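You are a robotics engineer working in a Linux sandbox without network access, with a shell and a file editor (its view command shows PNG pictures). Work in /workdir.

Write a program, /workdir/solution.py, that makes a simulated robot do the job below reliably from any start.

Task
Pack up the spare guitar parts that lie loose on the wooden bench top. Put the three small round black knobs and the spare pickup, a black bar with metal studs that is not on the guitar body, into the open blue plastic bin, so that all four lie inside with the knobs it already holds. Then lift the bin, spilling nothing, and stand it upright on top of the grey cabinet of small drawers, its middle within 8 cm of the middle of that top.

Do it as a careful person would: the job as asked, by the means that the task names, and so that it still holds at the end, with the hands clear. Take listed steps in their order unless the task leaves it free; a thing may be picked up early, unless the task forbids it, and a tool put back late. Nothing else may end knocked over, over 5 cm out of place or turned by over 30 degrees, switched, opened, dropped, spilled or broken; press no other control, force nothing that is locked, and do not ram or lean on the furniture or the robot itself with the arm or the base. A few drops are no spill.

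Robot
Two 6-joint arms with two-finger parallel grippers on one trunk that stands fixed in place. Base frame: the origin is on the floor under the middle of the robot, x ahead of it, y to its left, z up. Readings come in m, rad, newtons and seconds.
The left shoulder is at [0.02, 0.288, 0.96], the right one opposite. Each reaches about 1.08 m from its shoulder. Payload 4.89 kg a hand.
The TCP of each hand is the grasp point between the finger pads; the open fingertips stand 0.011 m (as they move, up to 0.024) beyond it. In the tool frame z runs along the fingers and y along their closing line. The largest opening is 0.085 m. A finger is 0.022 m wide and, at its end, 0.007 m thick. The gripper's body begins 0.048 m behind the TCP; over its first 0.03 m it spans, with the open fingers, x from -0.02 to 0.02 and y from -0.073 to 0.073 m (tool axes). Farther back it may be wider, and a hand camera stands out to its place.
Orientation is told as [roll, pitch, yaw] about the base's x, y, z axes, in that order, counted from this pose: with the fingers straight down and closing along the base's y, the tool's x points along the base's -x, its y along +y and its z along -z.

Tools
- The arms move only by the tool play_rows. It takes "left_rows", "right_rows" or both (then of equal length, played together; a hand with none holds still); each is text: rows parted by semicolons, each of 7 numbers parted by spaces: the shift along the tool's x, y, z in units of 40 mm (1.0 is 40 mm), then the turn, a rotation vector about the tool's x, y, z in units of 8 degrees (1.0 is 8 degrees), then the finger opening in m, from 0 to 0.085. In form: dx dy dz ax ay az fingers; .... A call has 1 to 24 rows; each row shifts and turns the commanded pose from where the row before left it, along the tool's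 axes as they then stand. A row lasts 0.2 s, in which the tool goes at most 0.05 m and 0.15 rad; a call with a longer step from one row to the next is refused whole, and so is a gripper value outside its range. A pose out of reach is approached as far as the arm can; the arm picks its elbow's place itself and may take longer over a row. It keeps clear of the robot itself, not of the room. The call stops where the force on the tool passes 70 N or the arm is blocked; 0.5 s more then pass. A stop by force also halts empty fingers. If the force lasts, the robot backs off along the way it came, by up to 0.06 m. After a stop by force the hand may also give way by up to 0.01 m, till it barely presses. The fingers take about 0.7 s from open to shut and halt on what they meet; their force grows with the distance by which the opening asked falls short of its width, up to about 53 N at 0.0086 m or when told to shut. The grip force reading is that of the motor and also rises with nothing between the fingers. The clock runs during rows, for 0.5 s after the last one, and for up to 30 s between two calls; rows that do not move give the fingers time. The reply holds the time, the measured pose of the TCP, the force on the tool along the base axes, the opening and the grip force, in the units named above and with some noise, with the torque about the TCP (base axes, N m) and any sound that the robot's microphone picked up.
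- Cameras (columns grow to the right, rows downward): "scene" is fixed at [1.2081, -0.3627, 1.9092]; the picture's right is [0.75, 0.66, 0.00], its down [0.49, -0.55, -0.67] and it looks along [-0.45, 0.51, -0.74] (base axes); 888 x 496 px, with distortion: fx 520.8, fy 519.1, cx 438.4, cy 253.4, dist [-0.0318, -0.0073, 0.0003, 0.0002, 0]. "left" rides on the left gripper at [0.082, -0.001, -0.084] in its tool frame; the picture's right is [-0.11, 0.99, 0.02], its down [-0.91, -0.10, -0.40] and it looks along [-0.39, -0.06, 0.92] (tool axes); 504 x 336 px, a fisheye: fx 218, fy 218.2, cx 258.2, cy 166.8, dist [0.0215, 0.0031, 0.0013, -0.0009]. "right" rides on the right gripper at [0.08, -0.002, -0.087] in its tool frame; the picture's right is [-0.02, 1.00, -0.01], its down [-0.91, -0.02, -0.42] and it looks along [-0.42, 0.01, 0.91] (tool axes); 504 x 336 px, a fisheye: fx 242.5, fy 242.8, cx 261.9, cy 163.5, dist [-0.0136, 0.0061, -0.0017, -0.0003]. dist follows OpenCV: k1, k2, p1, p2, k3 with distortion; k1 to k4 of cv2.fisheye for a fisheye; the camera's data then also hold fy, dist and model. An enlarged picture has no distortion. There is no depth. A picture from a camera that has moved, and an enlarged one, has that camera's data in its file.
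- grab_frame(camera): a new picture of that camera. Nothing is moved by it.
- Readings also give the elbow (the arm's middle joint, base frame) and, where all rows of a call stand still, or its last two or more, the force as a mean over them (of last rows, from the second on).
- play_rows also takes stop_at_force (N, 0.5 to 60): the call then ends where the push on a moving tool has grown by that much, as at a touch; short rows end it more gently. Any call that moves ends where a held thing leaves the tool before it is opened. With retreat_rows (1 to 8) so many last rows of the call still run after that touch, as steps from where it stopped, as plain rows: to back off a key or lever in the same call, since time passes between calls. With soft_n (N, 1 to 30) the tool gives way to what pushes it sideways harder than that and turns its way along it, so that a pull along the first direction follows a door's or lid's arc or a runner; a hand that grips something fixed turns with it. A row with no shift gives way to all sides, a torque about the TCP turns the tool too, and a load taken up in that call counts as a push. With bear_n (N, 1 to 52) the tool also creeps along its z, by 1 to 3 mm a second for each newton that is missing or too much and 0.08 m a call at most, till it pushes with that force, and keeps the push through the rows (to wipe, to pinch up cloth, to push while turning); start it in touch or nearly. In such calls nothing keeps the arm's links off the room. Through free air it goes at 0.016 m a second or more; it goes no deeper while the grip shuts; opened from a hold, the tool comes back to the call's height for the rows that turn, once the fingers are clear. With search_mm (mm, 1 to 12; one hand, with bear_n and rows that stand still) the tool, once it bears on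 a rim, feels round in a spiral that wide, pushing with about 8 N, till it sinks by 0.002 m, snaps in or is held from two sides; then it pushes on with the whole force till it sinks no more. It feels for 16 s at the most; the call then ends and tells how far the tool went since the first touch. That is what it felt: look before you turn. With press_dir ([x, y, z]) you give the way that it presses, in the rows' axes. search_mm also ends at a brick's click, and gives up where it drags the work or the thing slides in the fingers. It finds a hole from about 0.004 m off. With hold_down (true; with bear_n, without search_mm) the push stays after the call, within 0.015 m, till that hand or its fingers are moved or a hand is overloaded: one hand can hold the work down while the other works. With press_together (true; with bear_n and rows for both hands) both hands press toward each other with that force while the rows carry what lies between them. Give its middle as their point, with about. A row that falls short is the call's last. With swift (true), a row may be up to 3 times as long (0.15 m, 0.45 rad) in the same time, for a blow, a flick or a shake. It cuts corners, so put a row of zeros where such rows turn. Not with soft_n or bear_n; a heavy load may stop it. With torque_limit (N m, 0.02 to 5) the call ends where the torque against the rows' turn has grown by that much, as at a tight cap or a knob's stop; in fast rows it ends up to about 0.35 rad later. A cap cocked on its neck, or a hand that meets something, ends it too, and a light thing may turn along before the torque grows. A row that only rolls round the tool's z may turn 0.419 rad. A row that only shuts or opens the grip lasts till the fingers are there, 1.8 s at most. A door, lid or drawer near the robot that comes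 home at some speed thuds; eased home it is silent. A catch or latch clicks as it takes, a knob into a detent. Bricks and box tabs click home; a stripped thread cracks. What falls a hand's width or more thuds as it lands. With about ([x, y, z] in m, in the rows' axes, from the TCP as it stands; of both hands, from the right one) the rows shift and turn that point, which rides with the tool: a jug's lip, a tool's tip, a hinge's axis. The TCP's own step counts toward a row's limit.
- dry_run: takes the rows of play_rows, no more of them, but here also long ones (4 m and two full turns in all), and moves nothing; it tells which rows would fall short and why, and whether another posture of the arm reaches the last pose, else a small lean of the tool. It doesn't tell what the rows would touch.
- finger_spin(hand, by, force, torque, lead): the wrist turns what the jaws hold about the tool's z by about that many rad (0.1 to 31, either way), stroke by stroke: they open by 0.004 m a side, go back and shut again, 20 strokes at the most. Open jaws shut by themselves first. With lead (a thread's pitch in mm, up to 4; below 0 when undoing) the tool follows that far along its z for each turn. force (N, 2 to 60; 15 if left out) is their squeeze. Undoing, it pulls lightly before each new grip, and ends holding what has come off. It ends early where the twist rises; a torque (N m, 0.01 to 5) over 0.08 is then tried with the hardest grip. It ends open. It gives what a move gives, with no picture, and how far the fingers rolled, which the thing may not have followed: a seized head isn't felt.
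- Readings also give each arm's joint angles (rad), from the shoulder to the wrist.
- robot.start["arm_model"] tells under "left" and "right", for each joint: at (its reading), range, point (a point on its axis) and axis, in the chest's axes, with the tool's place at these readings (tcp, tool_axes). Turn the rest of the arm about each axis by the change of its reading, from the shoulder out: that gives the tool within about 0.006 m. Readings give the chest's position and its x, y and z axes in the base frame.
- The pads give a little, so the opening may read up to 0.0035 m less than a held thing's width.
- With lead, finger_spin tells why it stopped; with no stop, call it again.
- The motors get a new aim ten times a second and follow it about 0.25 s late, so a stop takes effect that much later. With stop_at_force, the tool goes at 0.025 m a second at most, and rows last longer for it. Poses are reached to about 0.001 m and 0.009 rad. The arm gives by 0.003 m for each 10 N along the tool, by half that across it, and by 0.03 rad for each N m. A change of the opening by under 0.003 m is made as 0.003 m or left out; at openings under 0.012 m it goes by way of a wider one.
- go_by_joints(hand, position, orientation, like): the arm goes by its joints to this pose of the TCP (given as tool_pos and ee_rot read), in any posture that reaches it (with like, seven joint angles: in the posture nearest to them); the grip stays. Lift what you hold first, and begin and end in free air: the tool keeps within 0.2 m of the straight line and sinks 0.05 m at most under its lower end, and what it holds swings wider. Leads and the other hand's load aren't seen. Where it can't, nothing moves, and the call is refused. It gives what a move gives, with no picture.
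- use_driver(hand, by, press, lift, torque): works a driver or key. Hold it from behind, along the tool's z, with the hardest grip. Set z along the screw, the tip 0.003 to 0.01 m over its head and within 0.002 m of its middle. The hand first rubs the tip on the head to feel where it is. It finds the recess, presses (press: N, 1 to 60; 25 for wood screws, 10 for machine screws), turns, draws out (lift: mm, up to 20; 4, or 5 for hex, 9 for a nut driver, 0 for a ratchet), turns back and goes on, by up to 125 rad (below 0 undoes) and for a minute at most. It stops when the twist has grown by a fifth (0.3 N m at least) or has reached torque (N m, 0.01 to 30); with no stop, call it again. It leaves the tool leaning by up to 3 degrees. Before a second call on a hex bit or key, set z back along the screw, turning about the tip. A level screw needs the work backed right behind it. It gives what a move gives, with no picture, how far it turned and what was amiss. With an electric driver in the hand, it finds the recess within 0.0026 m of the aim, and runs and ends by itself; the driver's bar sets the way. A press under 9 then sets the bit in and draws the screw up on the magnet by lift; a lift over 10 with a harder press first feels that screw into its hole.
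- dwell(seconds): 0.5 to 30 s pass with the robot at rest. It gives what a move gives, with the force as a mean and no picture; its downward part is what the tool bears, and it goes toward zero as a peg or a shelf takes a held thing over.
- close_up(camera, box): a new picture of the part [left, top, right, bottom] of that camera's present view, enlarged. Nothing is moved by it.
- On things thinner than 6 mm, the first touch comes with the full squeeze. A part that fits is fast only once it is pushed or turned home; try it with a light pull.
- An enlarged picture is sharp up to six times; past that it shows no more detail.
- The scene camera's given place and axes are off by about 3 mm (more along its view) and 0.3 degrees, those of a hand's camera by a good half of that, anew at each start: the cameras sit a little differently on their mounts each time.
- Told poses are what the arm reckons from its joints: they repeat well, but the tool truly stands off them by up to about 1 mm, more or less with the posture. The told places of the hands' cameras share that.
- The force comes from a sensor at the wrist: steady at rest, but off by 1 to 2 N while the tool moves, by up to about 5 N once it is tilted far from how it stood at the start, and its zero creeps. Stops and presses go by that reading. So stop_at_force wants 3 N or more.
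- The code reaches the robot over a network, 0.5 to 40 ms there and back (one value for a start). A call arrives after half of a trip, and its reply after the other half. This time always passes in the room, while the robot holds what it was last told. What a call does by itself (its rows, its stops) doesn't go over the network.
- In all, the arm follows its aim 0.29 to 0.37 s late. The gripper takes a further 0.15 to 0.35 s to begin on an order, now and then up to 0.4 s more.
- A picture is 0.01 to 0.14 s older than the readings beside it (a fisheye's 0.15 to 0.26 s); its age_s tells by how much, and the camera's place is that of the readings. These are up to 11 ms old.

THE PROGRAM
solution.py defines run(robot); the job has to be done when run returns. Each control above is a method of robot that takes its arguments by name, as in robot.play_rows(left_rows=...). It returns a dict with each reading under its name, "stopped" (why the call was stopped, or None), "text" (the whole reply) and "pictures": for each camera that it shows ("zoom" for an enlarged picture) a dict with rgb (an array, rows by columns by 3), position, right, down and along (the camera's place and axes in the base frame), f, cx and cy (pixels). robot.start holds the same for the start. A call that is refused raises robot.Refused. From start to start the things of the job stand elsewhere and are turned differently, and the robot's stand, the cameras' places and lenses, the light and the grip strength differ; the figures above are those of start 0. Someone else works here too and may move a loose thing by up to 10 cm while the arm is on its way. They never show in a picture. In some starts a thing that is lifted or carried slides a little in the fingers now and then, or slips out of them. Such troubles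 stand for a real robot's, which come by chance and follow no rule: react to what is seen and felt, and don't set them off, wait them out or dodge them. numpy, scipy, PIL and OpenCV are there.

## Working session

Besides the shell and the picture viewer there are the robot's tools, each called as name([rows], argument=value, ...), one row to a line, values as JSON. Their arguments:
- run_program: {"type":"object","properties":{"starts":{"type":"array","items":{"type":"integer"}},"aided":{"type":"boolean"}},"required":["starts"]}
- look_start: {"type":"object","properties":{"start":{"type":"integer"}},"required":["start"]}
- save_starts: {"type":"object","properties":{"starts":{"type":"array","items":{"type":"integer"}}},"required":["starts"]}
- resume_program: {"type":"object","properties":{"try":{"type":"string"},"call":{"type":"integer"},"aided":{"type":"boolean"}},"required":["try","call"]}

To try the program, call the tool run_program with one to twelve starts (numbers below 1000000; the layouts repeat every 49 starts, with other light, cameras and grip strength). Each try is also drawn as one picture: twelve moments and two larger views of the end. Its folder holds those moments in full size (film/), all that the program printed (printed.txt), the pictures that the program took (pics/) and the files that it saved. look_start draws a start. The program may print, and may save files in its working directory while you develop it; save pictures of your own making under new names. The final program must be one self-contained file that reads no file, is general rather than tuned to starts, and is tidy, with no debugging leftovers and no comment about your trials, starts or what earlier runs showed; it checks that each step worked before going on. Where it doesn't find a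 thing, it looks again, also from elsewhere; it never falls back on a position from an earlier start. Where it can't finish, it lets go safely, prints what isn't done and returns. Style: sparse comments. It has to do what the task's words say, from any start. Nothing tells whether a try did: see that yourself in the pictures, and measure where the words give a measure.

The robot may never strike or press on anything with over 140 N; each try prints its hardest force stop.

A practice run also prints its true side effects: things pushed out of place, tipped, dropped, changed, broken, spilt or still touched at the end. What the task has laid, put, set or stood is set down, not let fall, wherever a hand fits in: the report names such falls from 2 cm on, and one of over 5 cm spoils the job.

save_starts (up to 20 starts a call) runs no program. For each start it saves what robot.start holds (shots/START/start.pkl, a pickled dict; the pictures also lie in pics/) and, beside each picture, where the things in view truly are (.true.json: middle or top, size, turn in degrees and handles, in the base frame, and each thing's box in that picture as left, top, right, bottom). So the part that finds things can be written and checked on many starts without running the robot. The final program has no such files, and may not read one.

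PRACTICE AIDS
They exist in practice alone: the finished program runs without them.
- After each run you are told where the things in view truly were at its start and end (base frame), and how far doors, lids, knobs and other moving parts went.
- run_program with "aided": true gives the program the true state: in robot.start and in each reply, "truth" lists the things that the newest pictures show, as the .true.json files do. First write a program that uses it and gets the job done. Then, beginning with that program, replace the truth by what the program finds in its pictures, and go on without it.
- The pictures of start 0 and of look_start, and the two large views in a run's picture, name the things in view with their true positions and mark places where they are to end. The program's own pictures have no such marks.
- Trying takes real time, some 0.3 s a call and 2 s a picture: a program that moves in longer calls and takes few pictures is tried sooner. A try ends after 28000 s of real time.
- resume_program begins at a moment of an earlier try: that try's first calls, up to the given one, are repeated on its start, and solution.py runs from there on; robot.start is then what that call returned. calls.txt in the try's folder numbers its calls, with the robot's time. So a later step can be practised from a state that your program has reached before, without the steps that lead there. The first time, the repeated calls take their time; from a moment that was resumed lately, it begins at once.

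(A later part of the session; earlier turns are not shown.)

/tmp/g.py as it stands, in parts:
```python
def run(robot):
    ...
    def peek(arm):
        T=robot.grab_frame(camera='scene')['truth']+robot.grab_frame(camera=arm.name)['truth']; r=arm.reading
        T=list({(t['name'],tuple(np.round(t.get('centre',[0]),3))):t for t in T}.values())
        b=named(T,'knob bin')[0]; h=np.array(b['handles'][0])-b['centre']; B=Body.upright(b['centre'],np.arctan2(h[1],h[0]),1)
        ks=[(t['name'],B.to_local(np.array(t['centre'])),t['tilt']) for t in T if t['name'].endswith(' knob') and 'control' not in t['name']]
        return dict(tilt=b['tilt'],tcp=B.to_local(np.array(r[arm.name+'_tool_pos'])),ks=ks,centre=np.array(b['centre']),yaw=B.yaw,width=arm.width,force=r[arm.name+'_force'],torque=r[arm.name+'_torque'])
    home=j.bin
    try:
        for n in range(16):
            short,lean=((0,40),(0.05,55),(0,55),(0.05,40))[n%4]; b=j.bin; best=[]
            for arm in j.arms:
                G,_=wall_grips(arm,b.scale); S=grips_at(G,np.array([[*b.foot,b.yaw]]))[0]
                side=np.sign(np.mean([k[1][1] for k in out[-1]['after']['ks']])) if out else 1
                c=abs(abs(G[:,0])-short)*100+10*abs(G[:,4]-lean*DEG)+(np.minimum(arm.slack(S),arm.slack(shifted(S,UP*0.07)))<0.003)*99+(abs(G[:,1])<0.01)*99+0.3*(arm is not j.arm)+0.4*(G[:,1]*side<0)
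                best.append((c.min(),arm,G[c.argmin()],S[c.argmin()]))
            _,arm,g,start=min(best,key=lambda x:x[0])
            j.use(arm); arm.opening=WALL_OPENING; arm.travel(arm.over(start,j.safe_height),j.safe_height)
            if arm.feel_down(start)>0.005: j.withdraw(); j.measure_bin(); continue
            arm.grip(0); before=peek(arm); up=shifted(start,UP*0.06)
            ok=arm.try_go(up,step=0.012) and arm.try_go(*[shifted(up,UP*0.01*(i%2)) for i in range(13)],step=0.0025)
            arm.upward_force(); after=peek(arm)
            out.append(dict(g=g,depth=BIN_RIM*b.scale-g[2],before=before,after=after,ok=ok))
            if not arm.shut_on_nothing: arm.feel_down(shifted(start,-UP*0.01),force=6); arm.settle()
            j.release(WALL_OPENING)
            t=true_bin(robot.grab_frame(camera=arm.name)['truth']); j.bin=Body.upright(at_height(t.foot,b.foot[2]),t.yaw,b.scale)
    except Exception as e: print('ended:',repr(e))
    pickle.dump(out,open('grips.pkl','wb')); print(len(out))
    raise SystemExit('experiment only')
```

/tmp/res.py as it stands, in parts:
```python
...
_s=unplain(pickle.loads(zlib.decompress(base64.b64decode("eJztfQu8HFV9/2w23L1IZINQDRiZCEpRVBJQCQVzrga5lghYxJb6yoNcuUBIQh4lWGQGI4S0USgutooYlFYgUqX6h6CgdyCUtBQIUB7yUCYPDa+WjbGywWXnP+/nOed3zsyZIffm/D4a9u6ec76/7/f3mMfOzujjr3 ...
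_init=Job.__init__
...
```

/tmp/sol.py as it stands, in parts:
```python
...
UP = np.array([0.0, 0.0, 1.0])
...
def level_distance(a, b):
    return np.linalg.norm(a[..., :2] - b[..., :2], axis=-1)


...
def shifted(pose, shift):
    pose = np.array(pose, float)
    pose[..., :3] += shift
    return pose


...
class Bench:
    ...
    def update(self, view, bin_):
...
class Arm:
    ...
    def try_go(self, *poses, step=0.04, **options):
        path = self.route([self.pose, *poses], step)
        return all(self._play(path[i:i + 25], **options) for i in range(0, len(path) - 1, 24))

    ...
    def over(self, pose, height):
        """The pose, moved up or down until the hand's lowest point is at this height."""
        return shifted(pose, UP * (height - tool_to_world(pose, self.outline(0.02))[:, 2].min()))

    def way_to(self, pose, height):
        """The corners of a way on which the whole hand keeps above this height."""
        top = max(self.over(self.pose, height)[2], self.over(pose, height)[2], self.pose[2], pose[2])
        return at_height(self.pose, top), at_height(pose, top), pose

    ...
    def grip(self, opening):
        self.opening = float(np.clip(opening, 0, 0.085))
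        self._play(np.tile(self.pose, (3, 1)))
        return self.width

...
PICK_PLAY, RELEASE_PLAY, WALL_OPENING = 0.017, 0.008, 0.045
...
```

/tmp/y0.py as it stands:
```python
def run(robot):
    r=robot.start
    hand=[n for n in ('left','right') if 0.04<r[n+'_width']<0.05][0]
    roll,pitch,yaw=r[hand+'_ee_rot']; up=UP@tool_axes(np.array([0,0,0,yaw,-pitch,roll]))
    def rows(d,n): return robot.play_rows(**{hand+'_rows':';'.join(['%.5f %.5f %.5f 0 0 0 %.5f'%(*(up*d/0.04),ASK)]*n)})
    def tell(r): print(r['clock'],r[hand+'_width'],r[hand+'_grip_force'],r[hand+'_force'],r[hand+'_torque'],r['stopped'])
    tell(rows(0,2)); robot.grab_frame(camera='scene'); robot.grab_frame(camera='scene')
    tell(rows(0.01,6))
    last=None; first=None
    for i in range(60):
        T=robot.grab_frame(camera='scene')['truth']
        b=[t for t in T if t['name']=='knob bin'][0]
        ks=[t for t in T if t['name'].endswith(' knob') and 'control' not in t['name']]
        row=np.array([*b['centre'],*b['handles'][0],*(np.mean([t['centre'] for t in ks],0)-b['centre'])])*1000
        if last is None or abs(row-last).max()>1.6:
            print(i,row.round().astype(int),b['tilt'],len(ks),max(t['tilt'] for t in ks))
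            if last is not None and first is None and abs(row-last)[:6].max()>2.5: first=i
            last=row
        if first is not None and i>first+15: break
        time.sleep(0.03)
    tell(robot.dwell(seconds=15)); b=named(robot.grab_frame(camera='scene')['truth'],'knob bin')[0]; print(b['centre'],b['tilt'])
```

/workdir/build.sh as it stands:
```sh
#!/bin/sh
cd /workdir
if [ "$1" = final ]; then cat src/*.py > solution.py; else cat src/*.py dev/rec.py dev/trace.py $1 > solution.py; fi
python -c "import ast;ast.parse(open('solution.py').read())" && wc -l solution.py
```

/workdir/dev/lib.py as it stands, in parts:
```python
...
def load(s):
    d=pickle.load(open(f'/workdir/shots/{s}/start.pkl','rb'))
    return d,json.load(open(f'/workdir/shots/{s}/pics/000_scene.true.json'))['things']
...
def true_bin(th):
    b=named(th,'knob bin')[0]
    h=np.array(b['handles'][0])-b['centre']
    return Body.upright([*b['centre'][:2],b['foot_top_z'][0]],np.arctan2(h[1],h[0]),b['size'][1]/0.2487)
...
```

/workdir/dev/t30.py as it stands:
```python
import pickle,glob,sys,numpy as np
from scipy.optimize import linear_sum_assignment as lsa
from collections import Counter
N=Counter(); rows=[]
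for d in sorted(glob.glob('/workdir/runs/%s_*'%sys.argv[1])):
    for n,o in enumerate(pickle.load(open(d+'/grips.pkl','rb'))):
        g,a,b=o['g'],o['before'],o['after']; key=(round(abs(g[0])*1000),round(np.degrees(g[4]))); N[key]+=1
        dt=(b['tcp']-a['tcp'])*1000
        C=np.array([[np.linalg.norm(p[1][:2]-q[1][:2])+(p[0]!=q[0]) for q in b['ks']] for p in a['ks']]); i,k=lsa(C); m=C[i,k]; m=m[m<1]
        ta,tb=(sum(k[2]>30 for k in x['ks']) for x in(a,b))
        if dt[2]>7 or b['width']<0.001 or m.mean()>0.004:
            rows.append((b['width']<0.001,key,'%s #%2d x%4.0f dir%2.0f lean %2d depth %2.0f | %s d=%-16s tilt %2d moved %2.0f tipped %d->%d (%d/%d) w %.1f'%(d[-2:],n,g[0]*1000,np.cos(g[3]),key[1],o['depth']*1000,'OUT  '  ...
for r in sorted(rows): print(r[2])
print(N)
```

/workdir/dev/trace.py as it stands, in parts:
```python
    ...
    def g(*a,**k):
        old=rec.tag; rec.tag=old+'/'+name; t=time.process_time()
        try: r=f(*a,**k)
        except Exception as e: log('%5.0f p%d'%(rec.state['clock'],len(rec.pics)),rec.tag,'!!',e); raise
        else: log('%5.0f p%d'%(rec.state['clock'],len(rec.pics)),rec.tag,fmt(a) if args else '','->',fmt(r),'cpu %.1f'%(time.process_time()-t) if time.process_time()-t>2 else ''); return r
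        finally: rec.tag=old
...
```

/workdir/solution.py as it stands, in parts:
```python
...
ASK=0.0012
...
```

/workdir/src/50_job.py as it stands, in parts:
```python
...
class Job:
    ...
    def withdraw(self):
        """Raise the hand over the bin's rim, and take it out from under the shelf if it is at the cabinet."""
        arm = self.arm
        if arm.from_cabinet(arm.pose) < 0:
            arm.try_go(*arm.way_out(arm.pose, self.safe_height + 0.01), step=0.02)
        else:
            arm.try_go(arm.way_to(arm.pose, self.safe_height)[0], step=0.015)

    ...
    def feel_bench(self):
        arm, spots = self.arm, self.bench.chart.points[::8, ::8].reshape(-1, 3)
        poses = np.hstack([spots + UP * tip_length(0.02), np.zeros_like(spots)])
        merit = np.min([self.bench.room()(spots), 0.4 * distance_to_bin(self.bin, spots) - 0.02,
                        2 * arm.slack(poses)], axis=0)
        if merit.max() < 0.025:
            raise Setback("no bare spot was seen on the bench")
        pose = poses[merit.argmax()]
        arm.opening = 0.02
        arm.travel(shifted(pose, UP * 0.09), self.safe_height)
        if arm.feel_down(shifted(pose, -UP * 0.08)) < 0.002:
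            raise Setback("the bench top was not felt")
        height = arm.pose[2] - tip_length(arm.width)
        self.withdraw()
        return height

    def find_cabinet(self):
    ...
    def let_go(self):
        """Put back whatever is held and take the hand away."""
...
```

resume_program(try="051_start70", call=37, aided=true)

```text
start 70: the program ran to its end; ended at 95 s after 24 calls; force stops 0; side effects: skirted knob tipped; skirted knob tipped; knob bin is still touched; picture: runs/053_start70/film.png
truly, at the start (base frame, m): control knob middle [0.578, 0.353, 0.892], turned -65.0 degrees; knob bin middle [0.622, -0.183, 0.95], turned -60.0 degrees; control knob middle [0.383, 0.184, 0.892], turned 4.0 degrees; control knob middle [0.503, 0.07, 0.892], turned -49.0 degrees; spare pickup middle [0.387, -0.095, 0.893], turned -34.0 degrees; parts cabinet top top [1.004, 0.6, 1.199], turned -48.0 degrees
truly, at the end (base frame, m): control knob middle [0.578, 0.353, 0.892], turned -65.0 degrees; knob bin middle [0.616, -0.185, 0.998], turned -60.0 degrees; control knob middle [0.383, 0.184, 0.892], turned 4.0 degrees; control knob middle [0.503, 0.07, 0.892], turned -49.0 degrees; spare pickup middle [0.387, -0.095, 0.893], turned -34.0 degrees; parts cabinet top top [1.004, 0.6, 1.199], turned -48.0 degrees; barrel knob middle [0.556, -0.182, 0.947], turned 42.0 degrees; skirted knob middle [0.566, -0.146, 0.947], turned -109.0 degrees; dome knob middle [0.586, -0.139, 0.945], turned 45.0 degrees; dome knob middle [0.613, -0.116, 0.942], turned 153.0 degrees; barrel knob middle [0.668, -0.116, 0.935], turned -149.0 degrees; skirted knob middle [0.699, -0.131, 0.934], turned -31.0 degrees; skirted knob middle [0.647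, -0.101, 0.938], turned -33.0 degrees; dome knob middle [0.685, -0.101, 0.936], turned -67.0 degrees; barrel knob middle [0.665, -0.09, 0.933], turned -120.0 degrees; bass neck middle [0.728, 0.025, 0.905], turned -48.0 degrees
truly, parts that move: E tuning key turns from 0 (shut) to 360 (open) degrees: -0 at the start, -0 to -0 on the way, -0 at the end; A tuning key turns from 0 (shut) to 360 (open) degrees: -0 at the start, -0 to -0 on the way, -0 at the end; D tuning key turns from 0 (shut) to 360 (open) degrees: -0 at the start, -0 to -0 on the way, -0 at the end; G tuning key turns from 0 (shut) to 360 (open) degrees: -0 at the start, -0 to -0 on the way, -0 at the end
76.4 0.0032 85.6 [1.9, -0.2, 2.2] [0.43, 0.53, 0.06] None
78.4 0.0111 5.6 [1.0, 0.5, -4.2] [-0.13, -0.04, 0.04] None
0 [ 613 -200  981  519 -275  995  -24    7  -61] 18 9 19
1 [ 614 -193  988  515 -260 1001  -26   18  -58] 11 9 11
2 [ 616 -184  999  513 -243 1012  -22   39  -46] 5 9 56
3 [ 617 -185  998  513 -244 1012   -6   50  -54] 5 9 102
4 [ 617 -185  998  513 -244 1012    4   53  -56] 6 8 123
5 [ 617 -185  998  513 -244 1011    9   55  -57] 6 8 118
6 [ 616 -185  998  513 -244 1011    9   52  -57] 6 7 118
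95.4 0.0032 85.3 [0.7, 0.7, -4.2] [-0.29, -0.04, 0.0] None
[0.616, -0.185, 0.998] 6
```

```bash
cd /workdir && cat > /tmp/y.py <<'E'
def run(robot):
    r=robot.start
    hand=[n for n in ('left','right') if 0.04<r[n+'_width']<0.05][0]
    def rows(a,n): return robot.play_rows(**{hand+'_rows':';'.join(['0 0 0 0 0 0 %.5f'%a]*n)})
    for a in (0.0016,0.002,0.0023,0.0026,0.003,0.0034,0.004,0.005):
        r=rows(a,2); s=robot.dwell(seconds=2); print(a,r[hand+'_width'],r[hand+'_grip_force'],s[hand+'_width'],s[hand+'_grip_force']); rows(0.03,2)
E
./build.sh /tmp/y.py
```

```text
1756 solution.py
```

resume_program(try="051_start70", call=37)

```text
start 70: the program ran to its end; ended at 121 s after 24 calls; force stops 0; side effects: the hand isn't clear of knob bin; picture: runs/054_start70/film.png
truly, at the start (base frame, m): control knob middle [0.578, 0.353, 0.892], turned -65.0 degrees; knob bin middle [0.622, -0.183, 0.95], turned -60.0 degrees; control knob middle [0.383, 0.184, 0.892], turned 4.0 degrees; control knob middle [0.503, 0.07, 0.892], turned -49.0 degrees; spare pickup middle [0.387, -0.095, 0.893], turned -34.0 degrees; parts cabinet top top [1.004, 0.6, 1.199], turned -48.0 degrees
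truly, at the end (base frame, m): control knob middle [0.578, 0.353, 0.892], turned -65.0 degrees; knob bin middle [0.619, -0.181, 0.95], turned -60.0 degrees; control knob middle [0.383, 0.184, 0.892], turned 4.0 degrees; control knob middle [0.503, 0.07, 0.892], turned -49.0 degrees; spare pickup middle [0.387, -0.095, 0.893], turned -34.0 degrees; parts cabinet top top [1.004, 0.6, 1.199], turned -48.0 degrees; dome knob middle [0.607, -0.231, 0.898], turned 174.0 degrees; barrel knob middle [0.564, -0.255, 0.895], turned 34.0 degrees; barrel knob middle [0.598, -0.196, 0.895], turned 128.0 degrees; skirted knob middle [0.656, -0.206, 0.895], turned -44.0 degrees; skirted knob middle [0.553, -0.224, 0.895], turned -13.0 degrees; dome knob middle [0.637, -0.169, 0.898], turned -91.0 degrees; skirted knob middle [0.575, -0.162, 0.895], turned 81.0 degrees; dome knob middle [0.536, -0.181, 0.898], turned -61.0 degrees; barrel knob middle [0.611, -0.144, 0.895], turned -139.0 degrees; bass neck middle [0.728, 0.025, 0.905], turned -48.0 degrees
0.0016 0.0032 85.6 0.0032 86.1
0.002 0.0032 33.2 0.0032 33.6
0.0023 0.0032 32.8 0.0032 32.8
0.0026 0.0032 31.7 0.0032 32.0
0.003 0.0032 30.9 0.0032 31.5
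0.0034 0.0032 85.3 0.0032 85.5
0.004 0.0036 13.1 0.0032 13.3
0.005 0.0032 13.4 0.0032 12.8
```

```bash
cd /workdir && (echo "ASK=0.002"; cat /tmp/y0.py) > /tmp/y.py; ./build.sh /tmp/y.py
```

```text
1772 solution.py
```

resume_program(try="051_start70", call=37, aided=true)

```text
start 70: the program ran to its end; ended at 100 s after 66 calls; force stops 0; side effects: knob bin is still touched; picture: runs/055_start70/film.png
truly, at the start (base frame, m): control knob middle [0.578, 0.353, 0.892], turned -65.0 degrees; knob bin middle [0.622, -0.183, 0.95], turned -60.0 degrees; control knob middle [0.383, 0.184, 0.892], turned 4.0 degrees; control knob middle [0.503, 0.07, 0.892], turned -49.0 degrees; spare pickup middle [0.387, -0.095, 0.893], turned -34.0 degrees; parts cabinet top top [1.004, 0.6, 1.199], turned -48.0 degrees
truly, at the end (base frame, m): control knob middle [0.578, 0.353, 0.892], turned -65.0 degrees; knob bin middle [0.622, -0.182, 1.007], turned -60.0 degrees; control knob middle [0.383, 0.184, 0.892], turned 4.0 degrees; control knob middle [0.503, 0.07, 0.892], turned -49.0 degrees; spare pickup middle [0.387, -0.095, 0.893], turned -34.0 degrees; parts cabinet top top [1.004, 0.6, 1.199], turned -48.0 degrees; dome knob middle [0.611, -0.234, 0.957], turned 175.0 degrees; barrel knob middle [0.568, -0.258, 0.954], turned 34.0 degrees; skirted knob middle [0.556, -0.227, 0.953], turned -13.0 degrees; barrel knob middle [0.601, -0.198, 0.953], turned 128.0 degrees; skirted knob middle [0.659, -0.209, 0.954], turned -43.0 degrees; dome knob middle [0.64, -0.172, 0.956], turned -91.0 degrees; dome knob middle [0.539, -0.183, 0.955], turned -60.0 degrees; skirted knob middle [0.578, -0.164, 0.952], turned 81.0 degrees;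 barrel knob middle [0.614, -0.146, 0.952], turned -138.0 degrees; bass neck middle [0.728, 0.025, 0.905], turned -48.0 degrees
76.8 0.0032 85.6 [2.0, -0.4, 2.4] [0.37, 0.51, 0.07] None
78.8 0.0032 86.0 [0.9, 0.5, -4.5] [-0.17, -0.08, 0.03] None
0 [ 622 -182 1007  517 -242 1010  -26  -17  -53] 2 9 2
99.6 0.0032 85.3 [1.0, 0.5, -4.2] [-0.18, -0.04, 0.04] None
[0.622, -0.182, 1.007] 2
```

```bash
cd /workdir && python - <<'E'
import pickle
o=pickle.load(open('runs/051_start70/grips.pkl','rb'))[1]['before']; z=o['centre'][2]+o['tcp'][2]
s=open('/tmp/y0.py').read()
s=s.replace("def rows(d,n):","def rows(d,n,ASK=0.002):").replace("    tell(rows(0,2)); robot","""    r=rows((%f-r[hand+'_tool_pos'][2])/3,3,0.016); r=rows(0,1); tell(r)
    if r[hand+'_grip_force']>50: rows(0,1,0.014); r=rows(0,1); tell(r)
    time.sleep(max(0,76.4-r['clock'])); robot"""%z)
open('/tmp/y.py','w').write(s)
E
./build.sh /tmp/y.py
```

```text
1773 solution.py
```

resume_program(try="051_start70", call=36, aided=true)

```text
start 70: the program ran to its end; ended at 100 s after 69 calls; force stops 0; side effects: knob bin is still touched; picture: runs/056_start70/film.png
truly, at the start (base frame, m): control knob middle [0.578, 0.353, 0.892], turned -65.0 degrees; knob bin middle [0.622, -0.183, 0.95], turned -60.0 degrees; control knob middle [0.383, 0.184, 0.892], turned 4.0 degrees; control knob middle [0.503, 0.07, 0.892], turned -49.0 degrees; spare pickup middle [0.387, -0.095, 0.893], turned -34.0 degrees; parts cabinet top top [1.004, 0.6, 1.199], turned -48.0 degrees
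truly, at the end (base frame, m): control knob middle [0.578, 0.353, 0.892], turned -65.0 degrees; knob bin middle [0.621, -0.182, 1.008], turned -60.0 degrees; control knob middle [0.383, 0.184, 0.892], turned 4.0 degrees; control knob middle [0.503, 0.07, 0.892], turned -49.0 degrees; spare pickup middle [0.387, -0.095, 0.893], turned -34.0 degrees; parts cabinet top top [1.004, 0.6, 1.199], turned -48.0 degrees; dome knob middle [0.61, -0.233, 0.957], turned 175.0 degrees; barrel knob middle [0.567, -0.258, 0.954], turned 34.0 degrees; barrel knob middle [0.601, -0.198, 0.953], turned 128.0 degrees; skirted knob middle [0.556, -0.227, 0.954], turned -14.0 degrees; skirted knob middle [0.659, -0.208, 0.955], turned -44.0 degrees; dome knob middle [0.639, -0.172, 0.956], turned -91.0 degrees; skirted knob middle [0.577, -0.164, 0.953], turned 81.0 degrees; dome knob middle [0.538, -0.183, 0.955], turned -60.0 degrees; barrel knob middle [0.614, -0.146, 0.952], turned -138.0 degrees; bass neck middle [0.728, 0.025, 0.905], turned -48.0 degrees
truly, parts that move: E tuning key turns from 0 (shut) to 360 (open) degrees: -0 at the start, -0 to -0 on the way, -0 at the end; A tuning key turns from 0 (shut) to 360 (open) degrees: -0 at the start, -0 to -0 on the way, -0 at the end; D tuning key turns from 0 (shut) to 360 (open) degrees: -0 at the start, -0 to -0 on the way, -0 at the end; G tuning key turns from 0 (shut) to 360 (open) degrees: -0 at the start, -0 to -0 on the way, -0 at the end
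73.4 0.0032 85.5 [1.9, 0.0, 1.6] [0.41, 0.44, 0.04] None
76.7 0.0032 85.7 [1.4, 1.1, 0.9] [0.51, 0.28, 0.07] None
78.7 0.0032 85.6 [1.3, 0.4, -4.5] [-0.15, -0.05, 0.05] None
0 [ 621 -182 1008  517 -242 1010  -25  -17  -54] 2 9 2
99.5 0.0032 85.7 [1.0, 0.5, -4.7] [-0.15, -0.08, 0.04] None
[0.621, -0.182, 1.008] 2
```

```bash
cd /workdir && python - <<'E'
s=open('/tmp/g.py').read()
s=s.replace("range(16)","range(28)").replace("for i in range(13)],step=0.0025","for i in range(7)],step=0.0026")
s=s.replace("arm.grip(0); before=peek(arm);","""arm.grip(0.0026); tries=1
            while arm.reading[arm.name+'_grip_force']>55 and tries<4: arm.grip(0.02); arm.grip(0.0026); tries+=1
            before=peek(arm); before['tries']=tries;""").replace("width=arm.width,","width=arm.width,gf=r[arm.name+'_grip_force'],")
open('/tmp/g2.py','w').write(s)
p='dev/t30.py'; s=open(p).read()
s=s.replace("1000*b['width'])))","1000*b['width'])+' gf %s %s'%(a.get('gf'),b.get('gf'))))").replace("N[key]+=1","N[key]+=1; N['tries',a.get('tries')]+=1; N['tilt',b['tilt']]+=1; N['hard after',b.get('gf',99)>55]+=1")
open(p,'w').write(s)
E
./build.sh /tmp/g2.py
```

```text
1782 solution.py
```

run_program(starts=[30,54,70,60,66], aided=true)

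```text
start 30: the program crashed; ended at 951 s after 471 calls; force stops 0; side effects: skirted knob tipped; barrel knob tipped; skirted knob tipped; barrel knob tipped; dome knob tipped; barrel knob tipped; picture: runs/057_start30/film.png
truly, at the start (base frame, m): control knob middle [0.3, 0.102, 0.808], turned -106.0 degrees; knob bin middle [0.698, -0.24, 0.858], turned -35.0 degrees; control knob middle [0.391, 0.154, 0.808], turned 170.0 degrees; control knob middle [0.454, -0.124, 0.808], turned -60.0 degrees; spare pickup middle [0.44, 0.024, 0.808], turned -176.0 degrees; parts cabinet top top [1.019, 0.49, 1.08], turned -50.0 degrees
truly, at the end (base frame, m): control knob middle [0.3, 0.102, 0.808], turned -106.0 degrees; knob bin middle [0.685, -0.221, 0.858], turned -37.0 degrees; control knob middle [0.391, 0.154, 0.808], turned 170.0 degrees; control knob middle [0.454, -0.124, 0.808], turned -60.0 degrees; spare pickup middle [0.44, 0.024, 0.808], turned -176.0 degrees; parts cabinet top top [1.019, 0.49, 1.08], turned -50.0 degrees; dome knob middle [0.663, -0.316, 0.813], turned -135.0 degrees; skirted knob middle [0.699, -0.237, 0.813], turned 91.0 degrees; barrel knob middle [0.683, -0.225, 0.815], turned 92.0 degrees; dome knob middle [0.702, -0.196, 0.813], turned 169.0 degrees; barrel knob middle [0.662, -0.209, 0.81], turned -91.0 degrees; skirted knob middle [0.602, -0.274, 0.81], turned 32.0 degrees; skirted knob middle [0.722, -0.19, 0.813], turned -152.0 degrees; dome knob middle [0.606, -0.253, 0.813], turned -45.0 degrees; barrel knob middle [0.664, -0.178, 0.81], turned -148.0 degrees; bass neck middle [0.753, -0.01, 0.818], turned -50.0 degrees
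truly, parts that move: E tuning key turns from 0 (shut) to 360 (open) degrees: -0 at the start, -0 to -0 on the way, -0 at the end; A tuning key turns from 0 (shut) to 360 (open) degrees: -0 at the start, -0 to -0 on the way, -0 at the end; D tuning key turns from 0 (shut) to 360 (open) degrees: -0 at the start, -0 to -0 on the way, -0 at the end; G tuning key turns from 0 (shut) to 360 (open) degrees: -0 at the start, -0 to -0 on the way, -0 at the end; winder crank turns from 0 (shut) to 360 (open) degrees: 0 at the start, 0 to 0 on the way, 0 at the end; winder bobbin turns from 0 (shut) to 360 (open) degrees: 0 at the start, 0 to 0 on the way, 0 at the end
28
experiment only

start 54: the program crashed; ended at 861 s after 443 calls; force stops 0; side effects: barrel knob tipped; skirted knob tipped; dome knob tipped; dome knob tipped; skirted knob tipped; picture: runs/057_start54/film.png
truly, at the start (base frame, m): control knob middle [0.274, 0.177, 0.805], turned 142.0 degrees; knob bin middle [0.797, -0.169, 0.856], turned -34.0 degrees; control knob middle [0.399, 0.297, 0.805], turned -123.0 degrees; control knob middle [0.476, 0.17, 0.805], turned 22.0 degrees; spare pickup middle [0.543, 0.143, 0.806], turned 65.0 degrees; parts cabinet top top [0.962, 0.645, 1.076], turned -42.0 degrees
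truly, at the end (base frame, m): control knob middle [0.274, 0.177, 0.805], turned 142.0 degrees; knob bin middle [0.826, -0.181, 0.856], turned -38.0 degrees; control knob middle [0.399, 0.297, 0.805], turned -123.0 degrees; control knob middle [0.476, 0.17, 0.805], turned 22.0 degrees; spare pickup middle [0.543, 0.143, 0.806], turned 65.0 degrees; parts cabinet top top [0.962, 0.645, 1.076], turned -42.0 degrees; barrel knob middle [0.817, -0.227, 0.812], turned 72.0 degrees; skirted knob middle [0.811, -0.281, 0.808], turned -18.0 degrees; dome knob middle [0.791, -0.272, 0.81], turned -29.0 degrees; barrel knob middle [0.879, -0.195, 0.807], turned -175.0 degrees; skirted knob middle [0.774, -0.196, 0.81], turned -180.0 degrees; barrel knob middle [0.862, -0.159, 0.807], turned 23.0 degrees; dome knob middle [0.889, -0.152, 0.81], turned -151.0 degrees; dome knob middle [0.746, -0.193, 0.81], turned 142.0 degrees; skirted knob middle [0.924, -0.138, 0.81], turned -68.0 degrees; roll of copper tape middle [1.121, -0.181, 0.822], turned -42.0 degrees
truly, parts that move: E tuning key turns from 0 (shut) to 360 (open) degrees: -0 at the start, -0 to -0 on the way, -0 at the end; A tuning key turns from 0 (shut) to 360 (open) degrees: -0 at the start, -0 to -0 on the way, -0 at the end; D tuning key turns from 0 (shut) to 360 (open) degrees: -0 at the start, -0 to -0 on the way, -0 at the end; G tuning key turns from 0 (shut) to 360 (open) degrees: -0 at the start, -0 to -0 on the way, -0 at the end; winder crank turns from 0 (shut) to 360 (open) degrees: 0 at the start, 0 to 0 on the way, 0 at the end; winder bobbin turns from 0 (shut) to 360 (open) degrees: 0 at the start, 0 to 0 on the way, 0 at the end
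28
experiment only

start 70: the program crashed; ended at 831 s after 447 calls; force stops 0; side effects: dome knob tipped; barrel knob tipped; dome knob tipped; dome knob tipped; knob bin was let fall 4 cm into its place; picture: runs/057_start70/film.png
truly, at the start (base frame, m): control knob middle [0.578, 0.353, 0.892], turned -65.0 degrees; knob bin middle [0.622, -0.183, 0.95], turned -60.0 degrees; control knob middle [0.383, 0.184, 0.892], turned 4.0 degrees; control knob middle [0.503, 0.07, 0.892], turned -49.0 degrees; spare pickup middle [0.387, -0.095, 0.893], turned -34.0 degrees; parts cabinet top top [1.004, 0.6, 1.199], turned -48.0 degrees
truly, at the end (base frame, m): control knob middle [0.578, 0.353, 0.892], turned -65.0 degrees; knob bin middle [0.602, -0.188, 0.95], turned -55.0 degrees; control knob middle [0.383, 0.184, 0.892], turned 4.0 degrees; control knob middle [0.503, 0.07, 0.892], turned -49.0 degrees; spare pickup middle [0.387, -0.095, 0.893], turned -34.0 degrees; parts cabinet top top [1.004, 0.6, 1.199], turned -48.0 degrees; dome knob middle [0.649, -0.23, 0.898], turned -145.0 degrees; barrel knob middle [0.549, -0.294, 0.895], turned -20.0 degrees; skirted knob middle [0.672, -0.21, 0.895], turned -64.0 degrees; skirted knob middle [0.654, -0.188, 0.895], turned 105.0 degrees; dome knob middle [0.529, -0.19, 0.898], turned 104.0 degrees; barrel knob middle [0.695, -0.194, 0.895], turned -11.0 degrees; barrel knob middle [0.675, -0.174, 0.895], turned -104.0 degrees; skirted knob middle [0.522, -0.172, 0.895], turned 131.0 degrees; dome knob middle [0.646, -0.08, 0.898], turned -55.0 degrees; bass neck middle [0.728, 0.025, 0.905], turned -48.0 degrees
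truly, parts that move: E tuning key turns from 0 (shut) to 360 (open) degrees: -0 at the start, -0 to -0 on the way, -0 at the end; A tuning key turns from 0 (shut) to 360 (open) degrees: -0 at the start, -0 to -0 on the way, -0 at the end; D tuning key turns from 0 (shut) to 360 (open) degrees: -0 at the start, -0 to -0 on the way, -0 at the end; G tuning key turns from 0 (shut) to 360 (open) degrees: -0 at the start, -0 to -0 on the way, -0 at the end
28
experiment only

start 60: the program crashed; ended at 853 s after 446 calls; force stops 0; side effects: dome knob tipped; skirted knob tipped; barrel knob tipped; barrel knob tipped; dome knob tipped; dome knob tipped; picture: runs/057_start60/film.png
truly, at the start (base frame, m): control knob middle [0.522, 0.087, 0.83], turned -106.0 degrees; knob bin middle [0.645, -0.087, 0.883], turned -2.0 degrees; control knob middle [0.534, 0.183, 0.83], turned -114.0 degrees; control knob middle [0.366, 0.03, 0.83], turned -5.0 degrees; spare pickup middle [0.458, 0.055, 0.831], turned -77.0 degrees; parts cabinet top top [0.933, 0.643, 1.112], turned -42.0 degrees
truly, at the end (base frame, m): control knob middle [0.522, 0.087, 0.83], turned -106.0 degrees; knob bin middle [0.616, -0.063, 0.883], turned 4.0 degrees; control knob middle [0.534, 0.183, 0.83], turned -114.0 degrees; control knob middle [0.366, 0.03, 0.83], turned -5.0 degrees; spare pickup middle [0.458, 0.055, 0.831], turned -77.0 degrees; parts cabinet top top [0.933, 0.643, 1.112], turned -42.0 degrees; skirted knob middle [0.656, -0.066, 0.833], turned 130.0 degrees; barrel knob middle [0.6, -0.049, 0.832], turned 4.0 degrees; bass neck middle [0.735, 0.091, 0.841], turned -42.0 degrees; dome knob middle [0.678, -0.13, 0.835], turned 4.0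 degrees; barrel knob middle [0.563, -0.052, 0.832], turned -53.0 degrees; dome knob middle [0.658, -0.138, 0.835], turned -60.0 degrees; dome knob middle [0.552, 0.022, 0.835], turned -176.0 degrees; barrel knob middle [0.678, -0.15, 0.838], turned 164.0 degrees; skirted knob middle [0.576, -0.091, 0.833], turned -143.0 degrees; skirted knob middle [0.597, -0.157, 0.833], turned -95.0 degrees
truly, parts that move: E tuning key turns from 0 (shut) to 360 (open) degrees: -0 at the start, -0 to -0 on the way, -0 at the end; A tuning key turns from 0 (shut) to 360 (open) degrees: -0 at the start, -0 to -0 on the way, -0 at the end; D tuning key turns from 0 (shut) to 360 (open) degrees: -0 at the start, -0 to -0 on the way, -0 at the end; G tuning key turns from 0 (shut) to 360 (open) degrees: -0 at the start, -0 to -0 on the way, -0 at the end; winder bobbin turns from 0 (shut) to 360 (open) degrees: 0 at the start, 0 to 0 on the way, 0 at the end; winder crank turns from 0 (shut) to 360 (open) degrees: 0 at the start, 0 to 0 on the way, 0 at the end
28
experiment only

start 66: the program crashed; ended at 819 s after 445 calls; force stops 0; side effects: dome knob tipped; skirted knob tipped; skirted knob tipped; barrel knob tipped; dome knob tipped; barrel knob tipped; picture: runs/057_start66/film.png
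truly, at the start (base frame, m): control knob middle [0.293, 0.449, 0.919], turned -34.0 degrees; knob bin middle [0.852, 0.51, 0.978], turned -110.0 degrees; control knob middle [0.307, 0.568, 0.919], turned 28.0 degrees; control knob middle [0.498, 0.622, 0.919], turned -25.0 degrees; spare pickup middle [0.603, 0.543, 0.921], turned 119.0 degrees; parts cabinet top top [0.482, 1.318, 1.232], turned 4.0 degrees
truly, at the end (base frame, m): control knob middle [0.293, 0.449, 0.919], turned -34.0 degrees; knob bin middle [0.831, 0.589, 0.978], turned -103.0 degrees; control knob middle [0.307, 0.568, 0.919], turned 28.0 degrees; control knob middle [0.498, 0.622, 0.919], turned -25.0 degrees; spare pickup middle [0.603, 0.543, 0.921], turned 119.0 degrees; parts cabinet top top [0.482, 1.318, 1.232], turned 4.0 degrees; bass neck middle [0.767, 0.733, 0.933], turned 4.0 degrees; dome knob middle [0.924, 0.629, 0.925], turned -32.0 degrees; skirted knob middle [0.93, 0.595, 0.925], turned 95.0 degrees; barrel knob middle [0.95, 0.629, 0.928], turned 164.0 degrees; dome knob middle [0.948, 0.61, 0.925], turned -13.0 degrees; barrel knob middle [0.924, 0.573, 0.922], turned 169.0 degrees; skirted knob middle [0.91, 0.542, 0.925], turned -87.0 degrees; dome knob middle [0.935, 0.552, 0.925], turned -81.0 degrees; skirted knob middle [0.927, 0.528, 0.925], turned 118.0 degrees; neck screw middle [0.897, 0.841, 0.914], turned 51.0 degrees
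truly, parts that move: E tuning key turns from 0 (shut) to 360 (open) degrees: -0 at the start, -0 to -0 on the way, -0 at the end; A tuning key turns from 0 (shut) to 360 (open) degrees: -0 at the start, -0 to -0 on the way, -0 at the end; D tuning key turns from 0 (shut) to 360 (open) degrees: -0 at the start, -0 to -0 on the way, -0 at the end; G tuning key turns from 0 (shut) to 360 (open) degrees: -0 at the start, -0 to -0 on the way, -0 at the end
28
experiment only
```

```bash
cd /workdir && ./build.sh final; python dev/t30.py 057 | tail -45
```

```text
1679 solution.py
70 # 8 x   0 dir-1 lean 40 depth  2 | slide d=[-1  2  9]       tilt  2 moved  1 tipped 4->4 (9/9) w 3.2 gf 31.8 31.9
70 #16 x   0 dir-1 lean 40 depth  2 | slide d=[-1  1  3]       tilt  2 moved  4 tipped 4->4 (9/9) w 3.2 gf 32.7 32.7
60 #18 x   0 dir 1 lean 50 depth  4 | slide d=[-2 19 65]       tilt  0 moved 37 tipped 0->6 (9/9) w 1.9 gf 19.3 0.2
60 #22 x   0 dir 1 lean 50 depth  4 | slide d=[-2 -2  8]       tilt  2 moved 13 tipped 6->6 (9/9) w 2.7 gf 19.0 19.3
60 #26 x   0 dir-1 lean 50 depth  4 | slide d=[-1  1  3]       tilt  2 moved 40 tipped 6->6 (9/9) w 2.7 gf 19.2 19.5
30 #18 x   0 dir 1 lean 55 depth 14 | slide d=[ 6 14 62]       tilt  0 moved 36 tipped 0->7 (9/9) w 2.0 gf 32.0 0.5
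30 #26 x   0 dir 1 lean 55 depth 14 | slide d=[0 1 2]          tilt  2 moved 11 tipped 7->7 (9/9) w 2.8 gf 32.7 32.8
54 #26 x   0 dir-1 lean 55 depth 14 | slide d=[ 0 -1  2]       tilt  2 moved  5 tipped 5->5 (9/9) w 2.7 gf 18.2 17.4
66 # 2 x  20 dir-1 lean 55 depth 14 | slide d=[-2  6 61]       tilt  0 moved 22 tipped 2->3 (10/9) w 2.4 gf 49.3 0.0
66 # 6 x  20 dir-1 lean 55 depth 14 | slide d=[  5 -25  61]    tilt  0 moved 29 tipped 3->8 (9/9) w 2.1 gf 18.2 0.0
66 #10 x  20 dir-1 lean 55 depth 14 | slide d=[ 0 -3  6]       tilt  4 moved 23 tipped 8->8 (9/9) w 3.9 gf 17.8 18.6
66 #14 x  20 dir-1 lean 55 depth 14 | slide d=[ 0 -2  4]       tilt  3 moved 28 tipped 8->8 (9/9) w 3.6 gf 17.8 18.0
66 #18 x  20 dir-1 lean 55 depth 14 | slide d=[ 0 -2  6]       tilt  3 moved 11 tipped 7->7 (9/9) w 3.9 gf 18.3 18.5
66 #26 x  20 dir-1 lean 55 depth 14 | slide d=[ 0 -4  7]       tilt  4 moved 29 tipped 7->7 (9/9) w 3.9 gf 17.8 18.9
70 # 6 x  20 dir-1 lean 55 depth 14 | slide d=[-1  4 34]       tilt  4 moved 14 tipped 4->4 (9/9) w 3.2 gf 29.4 30.2
70 #18 x  20 dir-1 lean 55 depth 14 | slide d=[-1 10 50]       tilt  9 moved 64 tipped 4->4 (9/9) w 3.2 gf 31.3 31.4
30 #19 x  50 dir-1 lean 40 depth 20 | slide d=[0 0 2]          tilt  2 moved 22 tipped 7->7 (9/9) w 2.8 gf 30.3 31.0
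30 #23 x  50 dir-1 lean 40 depth 20 | slide d=[-1 -1  2]       tilt  2 moved 13 tipped 7->7 (9/9) w 2.8 gf 32.2 32.2
30 #27 x  50 dir-1 lean 40 depth 20 | slide d=[ 1 -2  2]       tilt  2 moved 18 tipped 7->7 (9/9) w 2.8 gf 32.7 32.6
54 #11 x  50 dir-1 lean 40 depth 20 | slide d=[-3  1  8]       tilt  5 moved  3 tipped 0->0 (9/9) w 2.7 gf 18.4 17.7
60 # 7 x -50 dir 1 lean 40 depth 20 | slide d=[ 4 -7 50]       tilt  7 moved  3 tipped 0->0 (9/9) w 3.0 gf 19.2 19.2
60 #19 x -50 dir 1 lean 40 depth 20 | slide d=[ 1 -1  2]       tilt  2 moved 11 tipped 6->6 (9/9) w 2.7 gf 54.2 54.5
60 #27 x -50 dir 1 lean 40 depth 20 | slide d=[-1 -1  3]       tilt  2 moved 13 tipped 6->6 (9/9) w 2.7 gf 19.1 19.9
66 # 7 x  50 dir-1 lean 40 depth 20 | slide d=[ 0 -1  3]       tilt  2 moved 29 tipped 8->8 (9/9) w 3.3 gf 49.9 49.6
66 #11 x  50 dir-1 lean 40 depth 20 | slide d=[-5  0  9]       tilt  8 moved 68 tipped 8->8 (9/9) w 3.3 gf 18.0 49.5
66 #15 x  50 dir-1 lean 40 depth 20 | slide d=[-13  -1  20]    tilt 16 moved 52 tipped 8->8 (9/9) w 3.3 gf 18.3 17.8
66 #19 x  50 dir-1 lean 40 depth 20 | slide d=[-9 -2 14]       tilt 12 moved 15 tipped 7->7 (9/9) w 3.3 gf 18.2 18.0
66 #23 x  50 dir-1 lean 40 depth 20 | slide d=[-7  2 10]       tilt  9 moved  9 tipped 7->7 (9/9) w 3.3 gf 17.9 17.8
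66 #27 x  50 dir-1 lean 40 depth 20 | slide d=[-8  1 16]       tilt 12 moved 42 tipped 7->7 (8/9) w 3.3 gf 17.5 18.2
70 #19 x  50 dir-1 lean 40 depth 20 | slide d=[ 0 -1  3]       tilt  2 moved 16 tipped 4->4 (9/9) w 3.2 gf 32.1 31.9
70 #23 x  50 dir-1 lean 40 depth 20 | slide d=[-2 -6 47]       tilt  6 moved 19 tipped 4->4 (9/9) w 3.6 gf 31.6 32.3
30 #17 x -50 dir 1 lean 55 depth 12 | slide d=[ 3  2 10]       tilt  6 moved  4 tipped 0->0 (9/9) w 2.8 gf 33.2 32.5
30 #21 x  50 dir-1 lean 55 depth 14 | slide d=[1 1 1]          tilt  2 moved 16 tipped 7->7 (9/9) w 2.8 gf 32.4 32.3
30 #25 x  50 dir-1 lean 55 depth 14 | slide d=[-4 -2 62]       tilt  0 moved 10 tipped 7->7 (9/9) w 2.5 gf 32.4 0.0
54 #17 x  50 dir-1 lean 55 depth 14 | slide d=[-2  7 39]       tilt  8 moved  6 tipped 0->0 (9/9) w 3.7 gf 18.5 18.9
54 #25 x  50 dir-1 lean 55 depth 14 | slide d=[ 0 -1  3]       tilt  2 moved 21 tipped 5->5 (9/9) w 2.7 gf 51.3 51.4
60 #25 x -50 dir 1 lean 55 depth 14 | slide d=[ 0 -1  3]       tilt  2 moved 26 tipped 6->6 (9/9) w 2.7 gf 19.3 19.3
66 # 1 x  50 dir-1 lean 55 depth 14 | slide d=[-4  6 60]       tilt  0 moved 23 tipped 0->2 (9/9) w 2.1 gf 17.7 0.0
66 # 9 x  50 dir-1 lean 55 depth 14 | slide d=[-6 -8 61]       tilt  0 moved 25 tipped 8->8 (9/9) w 2.1 gf 17.2 0.0
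66 #13 x  50 dir-1 lean 55 depth 14 | slide d=[-1  2  3]       tilt  2 moved 42 tipped 8->8 (9/9) w 3.6 gf 17.3 17.7
66 #17 x  50 dir-1 lean 55 depth 14 | slide d=[-3 -2  8]       tilt  4 moved 12 tipped 7->7 (9/9) w 3.3 gf 49.6 49.3
66 #21 x  50 dir-1 lean 55 depth 14 | slide d=[-6  4 16]       tilt  8 moved  7 tipped 7->7 (9/9) w 4.5 gf 17.1 18.8
66 #25 x  50 dir-1 lean 55 depth 14 | slide d=[-1 -2  6]       tilt  3 moved 16 tipped 7->7 (9/9) w 3.3 gf 19.7 19.2
70 # 5 x  50 dir-1 lean 55 depth 14 | slide d=[-6 -5 64]       tilt  0 moved 67 tipped 0->4 (9/9) w 2.1 gf 32.0 0.1
Counter({('hard after', False): 140, ('tries', 1): 138, ('tilt', 2): 89, (0, 40): 35, (50, 55): 35, (50, 40): 35, ('tilt', 3): 18, (0, 55): 14, (20, 55): 14, ('tilt', 0): 13, (0, 50): 7, ('tilt', 4): 7, ('tilt', 8): 3, ('tries', 2): 2, ('tilt', 6): 2, ('tilt', 7): 2, ('tilt', 12): 2, ('tilt', 9): 2, ('tilt', 5): 1, ('tilt', 16): 1})
```

```bash
cd /workdir && cat > dev/t31.py <<'E'
import pickle,glob,sys,numpy as np
from collections import defaultdict
for run in sys.argv[1:]:
    T=defaultdict(list)
    for d in sorted(glob.glob('/workdir/runs/%s_*'%run)):
        for n,o in enumerate(pickle.load(open(d+'/grips.pkl','rb'))):
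            g,a,b=o['g'],o['before'],o['after']; dz=(b['tcp']-a['tcp'])[2]*1000
            T[round(np.degrees(g[4])),'deep' if o['depth']>0.016 else 'mid' if o['depth']>0.009 else 'shallow',round(abs(g[0])*1000)>30].append((dz,d[-2:],b['tilt']))
    for k in sorted(T): print(run,k,len(T[k]),' '.join('%s:%.0f%s'%(s,z,'*'*(z>55 and t==0)) for z,s,t in T[k] if z>8.5))
E
python dev/t31.py 051 057
```

```text
051 (40, 'deep', False) 10 Traceback (most recent call last):
  File "/workdir/dev/t31.py", line 9, in <module>
    for k in sorted(T): print(run,k,len(T[k]),' '.join('%s:%.0f%s'%(s,z,'*'*(z>55 and t==0)) for z,s,t in T[k] if z>8.5))
                                              ~~~~~~~~^^^^^^^^^^^^^^^^^^^^^^^^^^^^^^^^^^^^^^^^^^^^^^^^^^^^^^^^^^^^^^^^^^
  File "/workdir/dev/t31.py", line 9, in <genexpr>
    for k in sorted(T): print(run,k,len(T[k]),' '.join('%s:%.0f%s'%(s,z,'*'*(z>55 and t==0)) for z,s,t in T[k] if z>8.5))
                                                                        ~~~^^~~~~~~~~~~~~~~
TypeError: can't multiply sequence by non-int of type 'numpy.bool'
```

```bash
cd /workdir && sed -i "s/'\*'\*(z>55 and t==0)/'*'*int(z>55 and t==0)/" dev/t31.py && python dev/t31.py 051 057
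```

```text
051 (40, 'deep', False) 10 
051 (40, 'deep', True) 24 30:30 54:13 75:38
051 (40, 'mid', False) 2 
051 (40, 'shallow', False) 12 42:9
051 (50, 'shallow', False) 4 47:59* 47:60*
051 (55, 'mid', False) 20 54:60*
051 (55, 'mid', True) 24 30:60* 47:61* 70:12
057 (40, 'deep', False) 18 54:12 54:60* 54:61* 60:54 60:62*
057 (40, 'deep', True) 35 60:50 66:9 66:20 66:14 66:10 66:16 70:47
057 (40, 'mid', False) 3 
057 (40, 'shallow', False) 14 66:60* 66:62* 70:9
057 (50, 'shallow', False) 7 60:65*
057 (55, 'mid', False) 28 30:62* 66:61* 66:61* 70:34 70:50
057 (55, 'mid', True) 35 30:10 30:62* 54:39 66:60* 66:61* 66:16 70:64*
```

```bash
cd /workdir && python - <<'E'
p='src/50_job.py'; s=open(p).read()
old="""                self.withdraw()
                arm.try_go(*arm.way_to(arm.over(pose, self.safe_height), self.safe_height), step=0.025)
"""
new="""                if level_distance(arm.pose, pose) > 0.01:
                    self.withdraw()
                    arm.try_go(*arm.way_to(arm.over(pose, self.safe_height), self.safe_height), step=0.025)
"""
assert s.count(old)==1; open(p,'w').write(s.replace(old,new))
E
cat > /tmp/z.py <<'E'
def run(robot):
    robot.start=dict(robot.start); robot.start.setdefault('arm_model',_s['model']); robot.start.update(robot.dwell(seconds=0.6))
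    robot.start['pictures']={c:robot.grab_frame(camera=c)['pictures'][c] for c in('left','right')}
    j=Job.__new__(Job); _init(j,robot); arm=j.arm; arm.opening=0
    j.bin=true_bin(robot.grab_frame(camera='scene')['truth']); j.taken_from=shifted(arm.pose,-0.025*UP),WALL_OPENING
    print(arm.pose,arm.width,arm.reading['left_force']); j.let_go(); print(arm.pose,arm.width)
E
./build.sh "/tmp/res.py /tmp/z.py"
```

```text
1774 solution.py
```

resume_program(try="045_start47", call=236, aided=true)

```text
start 47: the program ran to its end; ended at 439 s after 8 calls; force stops 0; side effects: spare knob was dropped, not set down; control knob was let fall 6 cm into its place; picture: runs/058_start47/film.png
truly, at the start (base frame, m): control knob middle [0.292, 0.203, 0.817], turned 4.0 degrees; knob bin middle [0.759, -0.164, 0.869], turned -57.0 degrees; control knob middle [0.565, 0.089, 0.817], turned 80.0 degrees; control knob middle [0.516, 0.073, 0.817], turned 39.0 degrees; spare pickup middle [0.433, 0.099, 0.818], turned 17.0 degrees; parts cabinet top top [0.938, 0.669, 1.096], turned -40.0 degrees
truly, at the end (base frame, m): knob bin middle [0.757, -0.168, 0.869], turned -58.0 degrees; control knob middle [0.834, -0.163, 0.821], turned 76.0 degrees; control knob middle [0.827, -0.108, 0.821], turned -94.0 degrees; spare pickup middle [0.805, -0.147, 0.822], turned 120.0 degrees; parts cabinet top top [0.938, 0.669, 1.096], turned -40.0 degrees; dome knob middle [0.682, -0.173, 0.823], turned -58.0 degrees; skirted knob middle [0.725, -0.163, 0.82], turned 82.0 degrees; barrel knob middle [0.749, -0.136, 0.82], turned -135.0 degrees; barrel knob middle [0.738, -0.184, 0.82], turned 130.0 degrees; skirted knob middle [0.697, -0.211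, 0.82], turned -13.0 degrees; dome knob middle [0.767, -0.158, 0.823], turned -90.0 degrees; dome knob middle [0.746, -0.214, 0.823], turned 175.0 degrees; barrel knob middle [0.705, -0.237, 0.82], turned 37.0 degrees; skirted knob middle [0.79, -0.193, 0.82], turned -42.0 degrees; bass neck middle [0.762, 0.117, 0.829], turned -40.0 degrees; neck screw middle [0.938, 0.085, 0.813], turned 33.0 degrees
truly, parts that move: E tuning key turns from 0 (shut) to 360 (open) degrees: -0 at the start, -0 to -0 on the way, -0 at the end; A tuning key turns from 0 (shut) to 360 (open) degrees: -0 at the start, -0 to -0 on the way, -0 at the end; D tuning key turns from 0 (shut) to 360 (open) degrees: -0 at the start, -0 to -0 on the way, -0 at the end; winder crank turns from 0 (shut) to 360 (open) degrees: 0 at the start, 0 to 0 on the way, 0 at the end; G tuning key turns from 0 (shut) to 360 (open) degrees: -0 at the start, -0 to -0 on the way, -0 at the end; winder bobbin turns from 0 (shut) to 360 (open) degrees: 0 at the start, 0 to 0 on the way, 0 at the end; top left parts cabinet drawer slides from 0 (shut) to 119 (open) mm: 0 at the start, 0 to 0 on the way, 0 at the end; top second parts cabinet drawer slides from 0 (shut) to 119 (open) mm: 0 at the start, 0 to 0 on the way, 0 at the end
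[ 0.6781 -0.1344  0.9354  0.574   0.702  -0.01  ] 0.0029 [0.0, -0.6, 2.0]
[ 0.6784 -0.1348  0.9887  0.5729  0.701  -0.0077] 0.0449
```

```bash
cd /workdir && ./build.sh final && cp solution.py dev/final_b.py && md5sum solution.py && awk 'length>120' solution.py | wc -l; ls runs | sed 's/.*start//' | sort -n | uniq | tail -3
```

```text
1680 solution.py
8b6c61ae8592487b60dcadcf643e180c  solution.py
0
79
80
86
```

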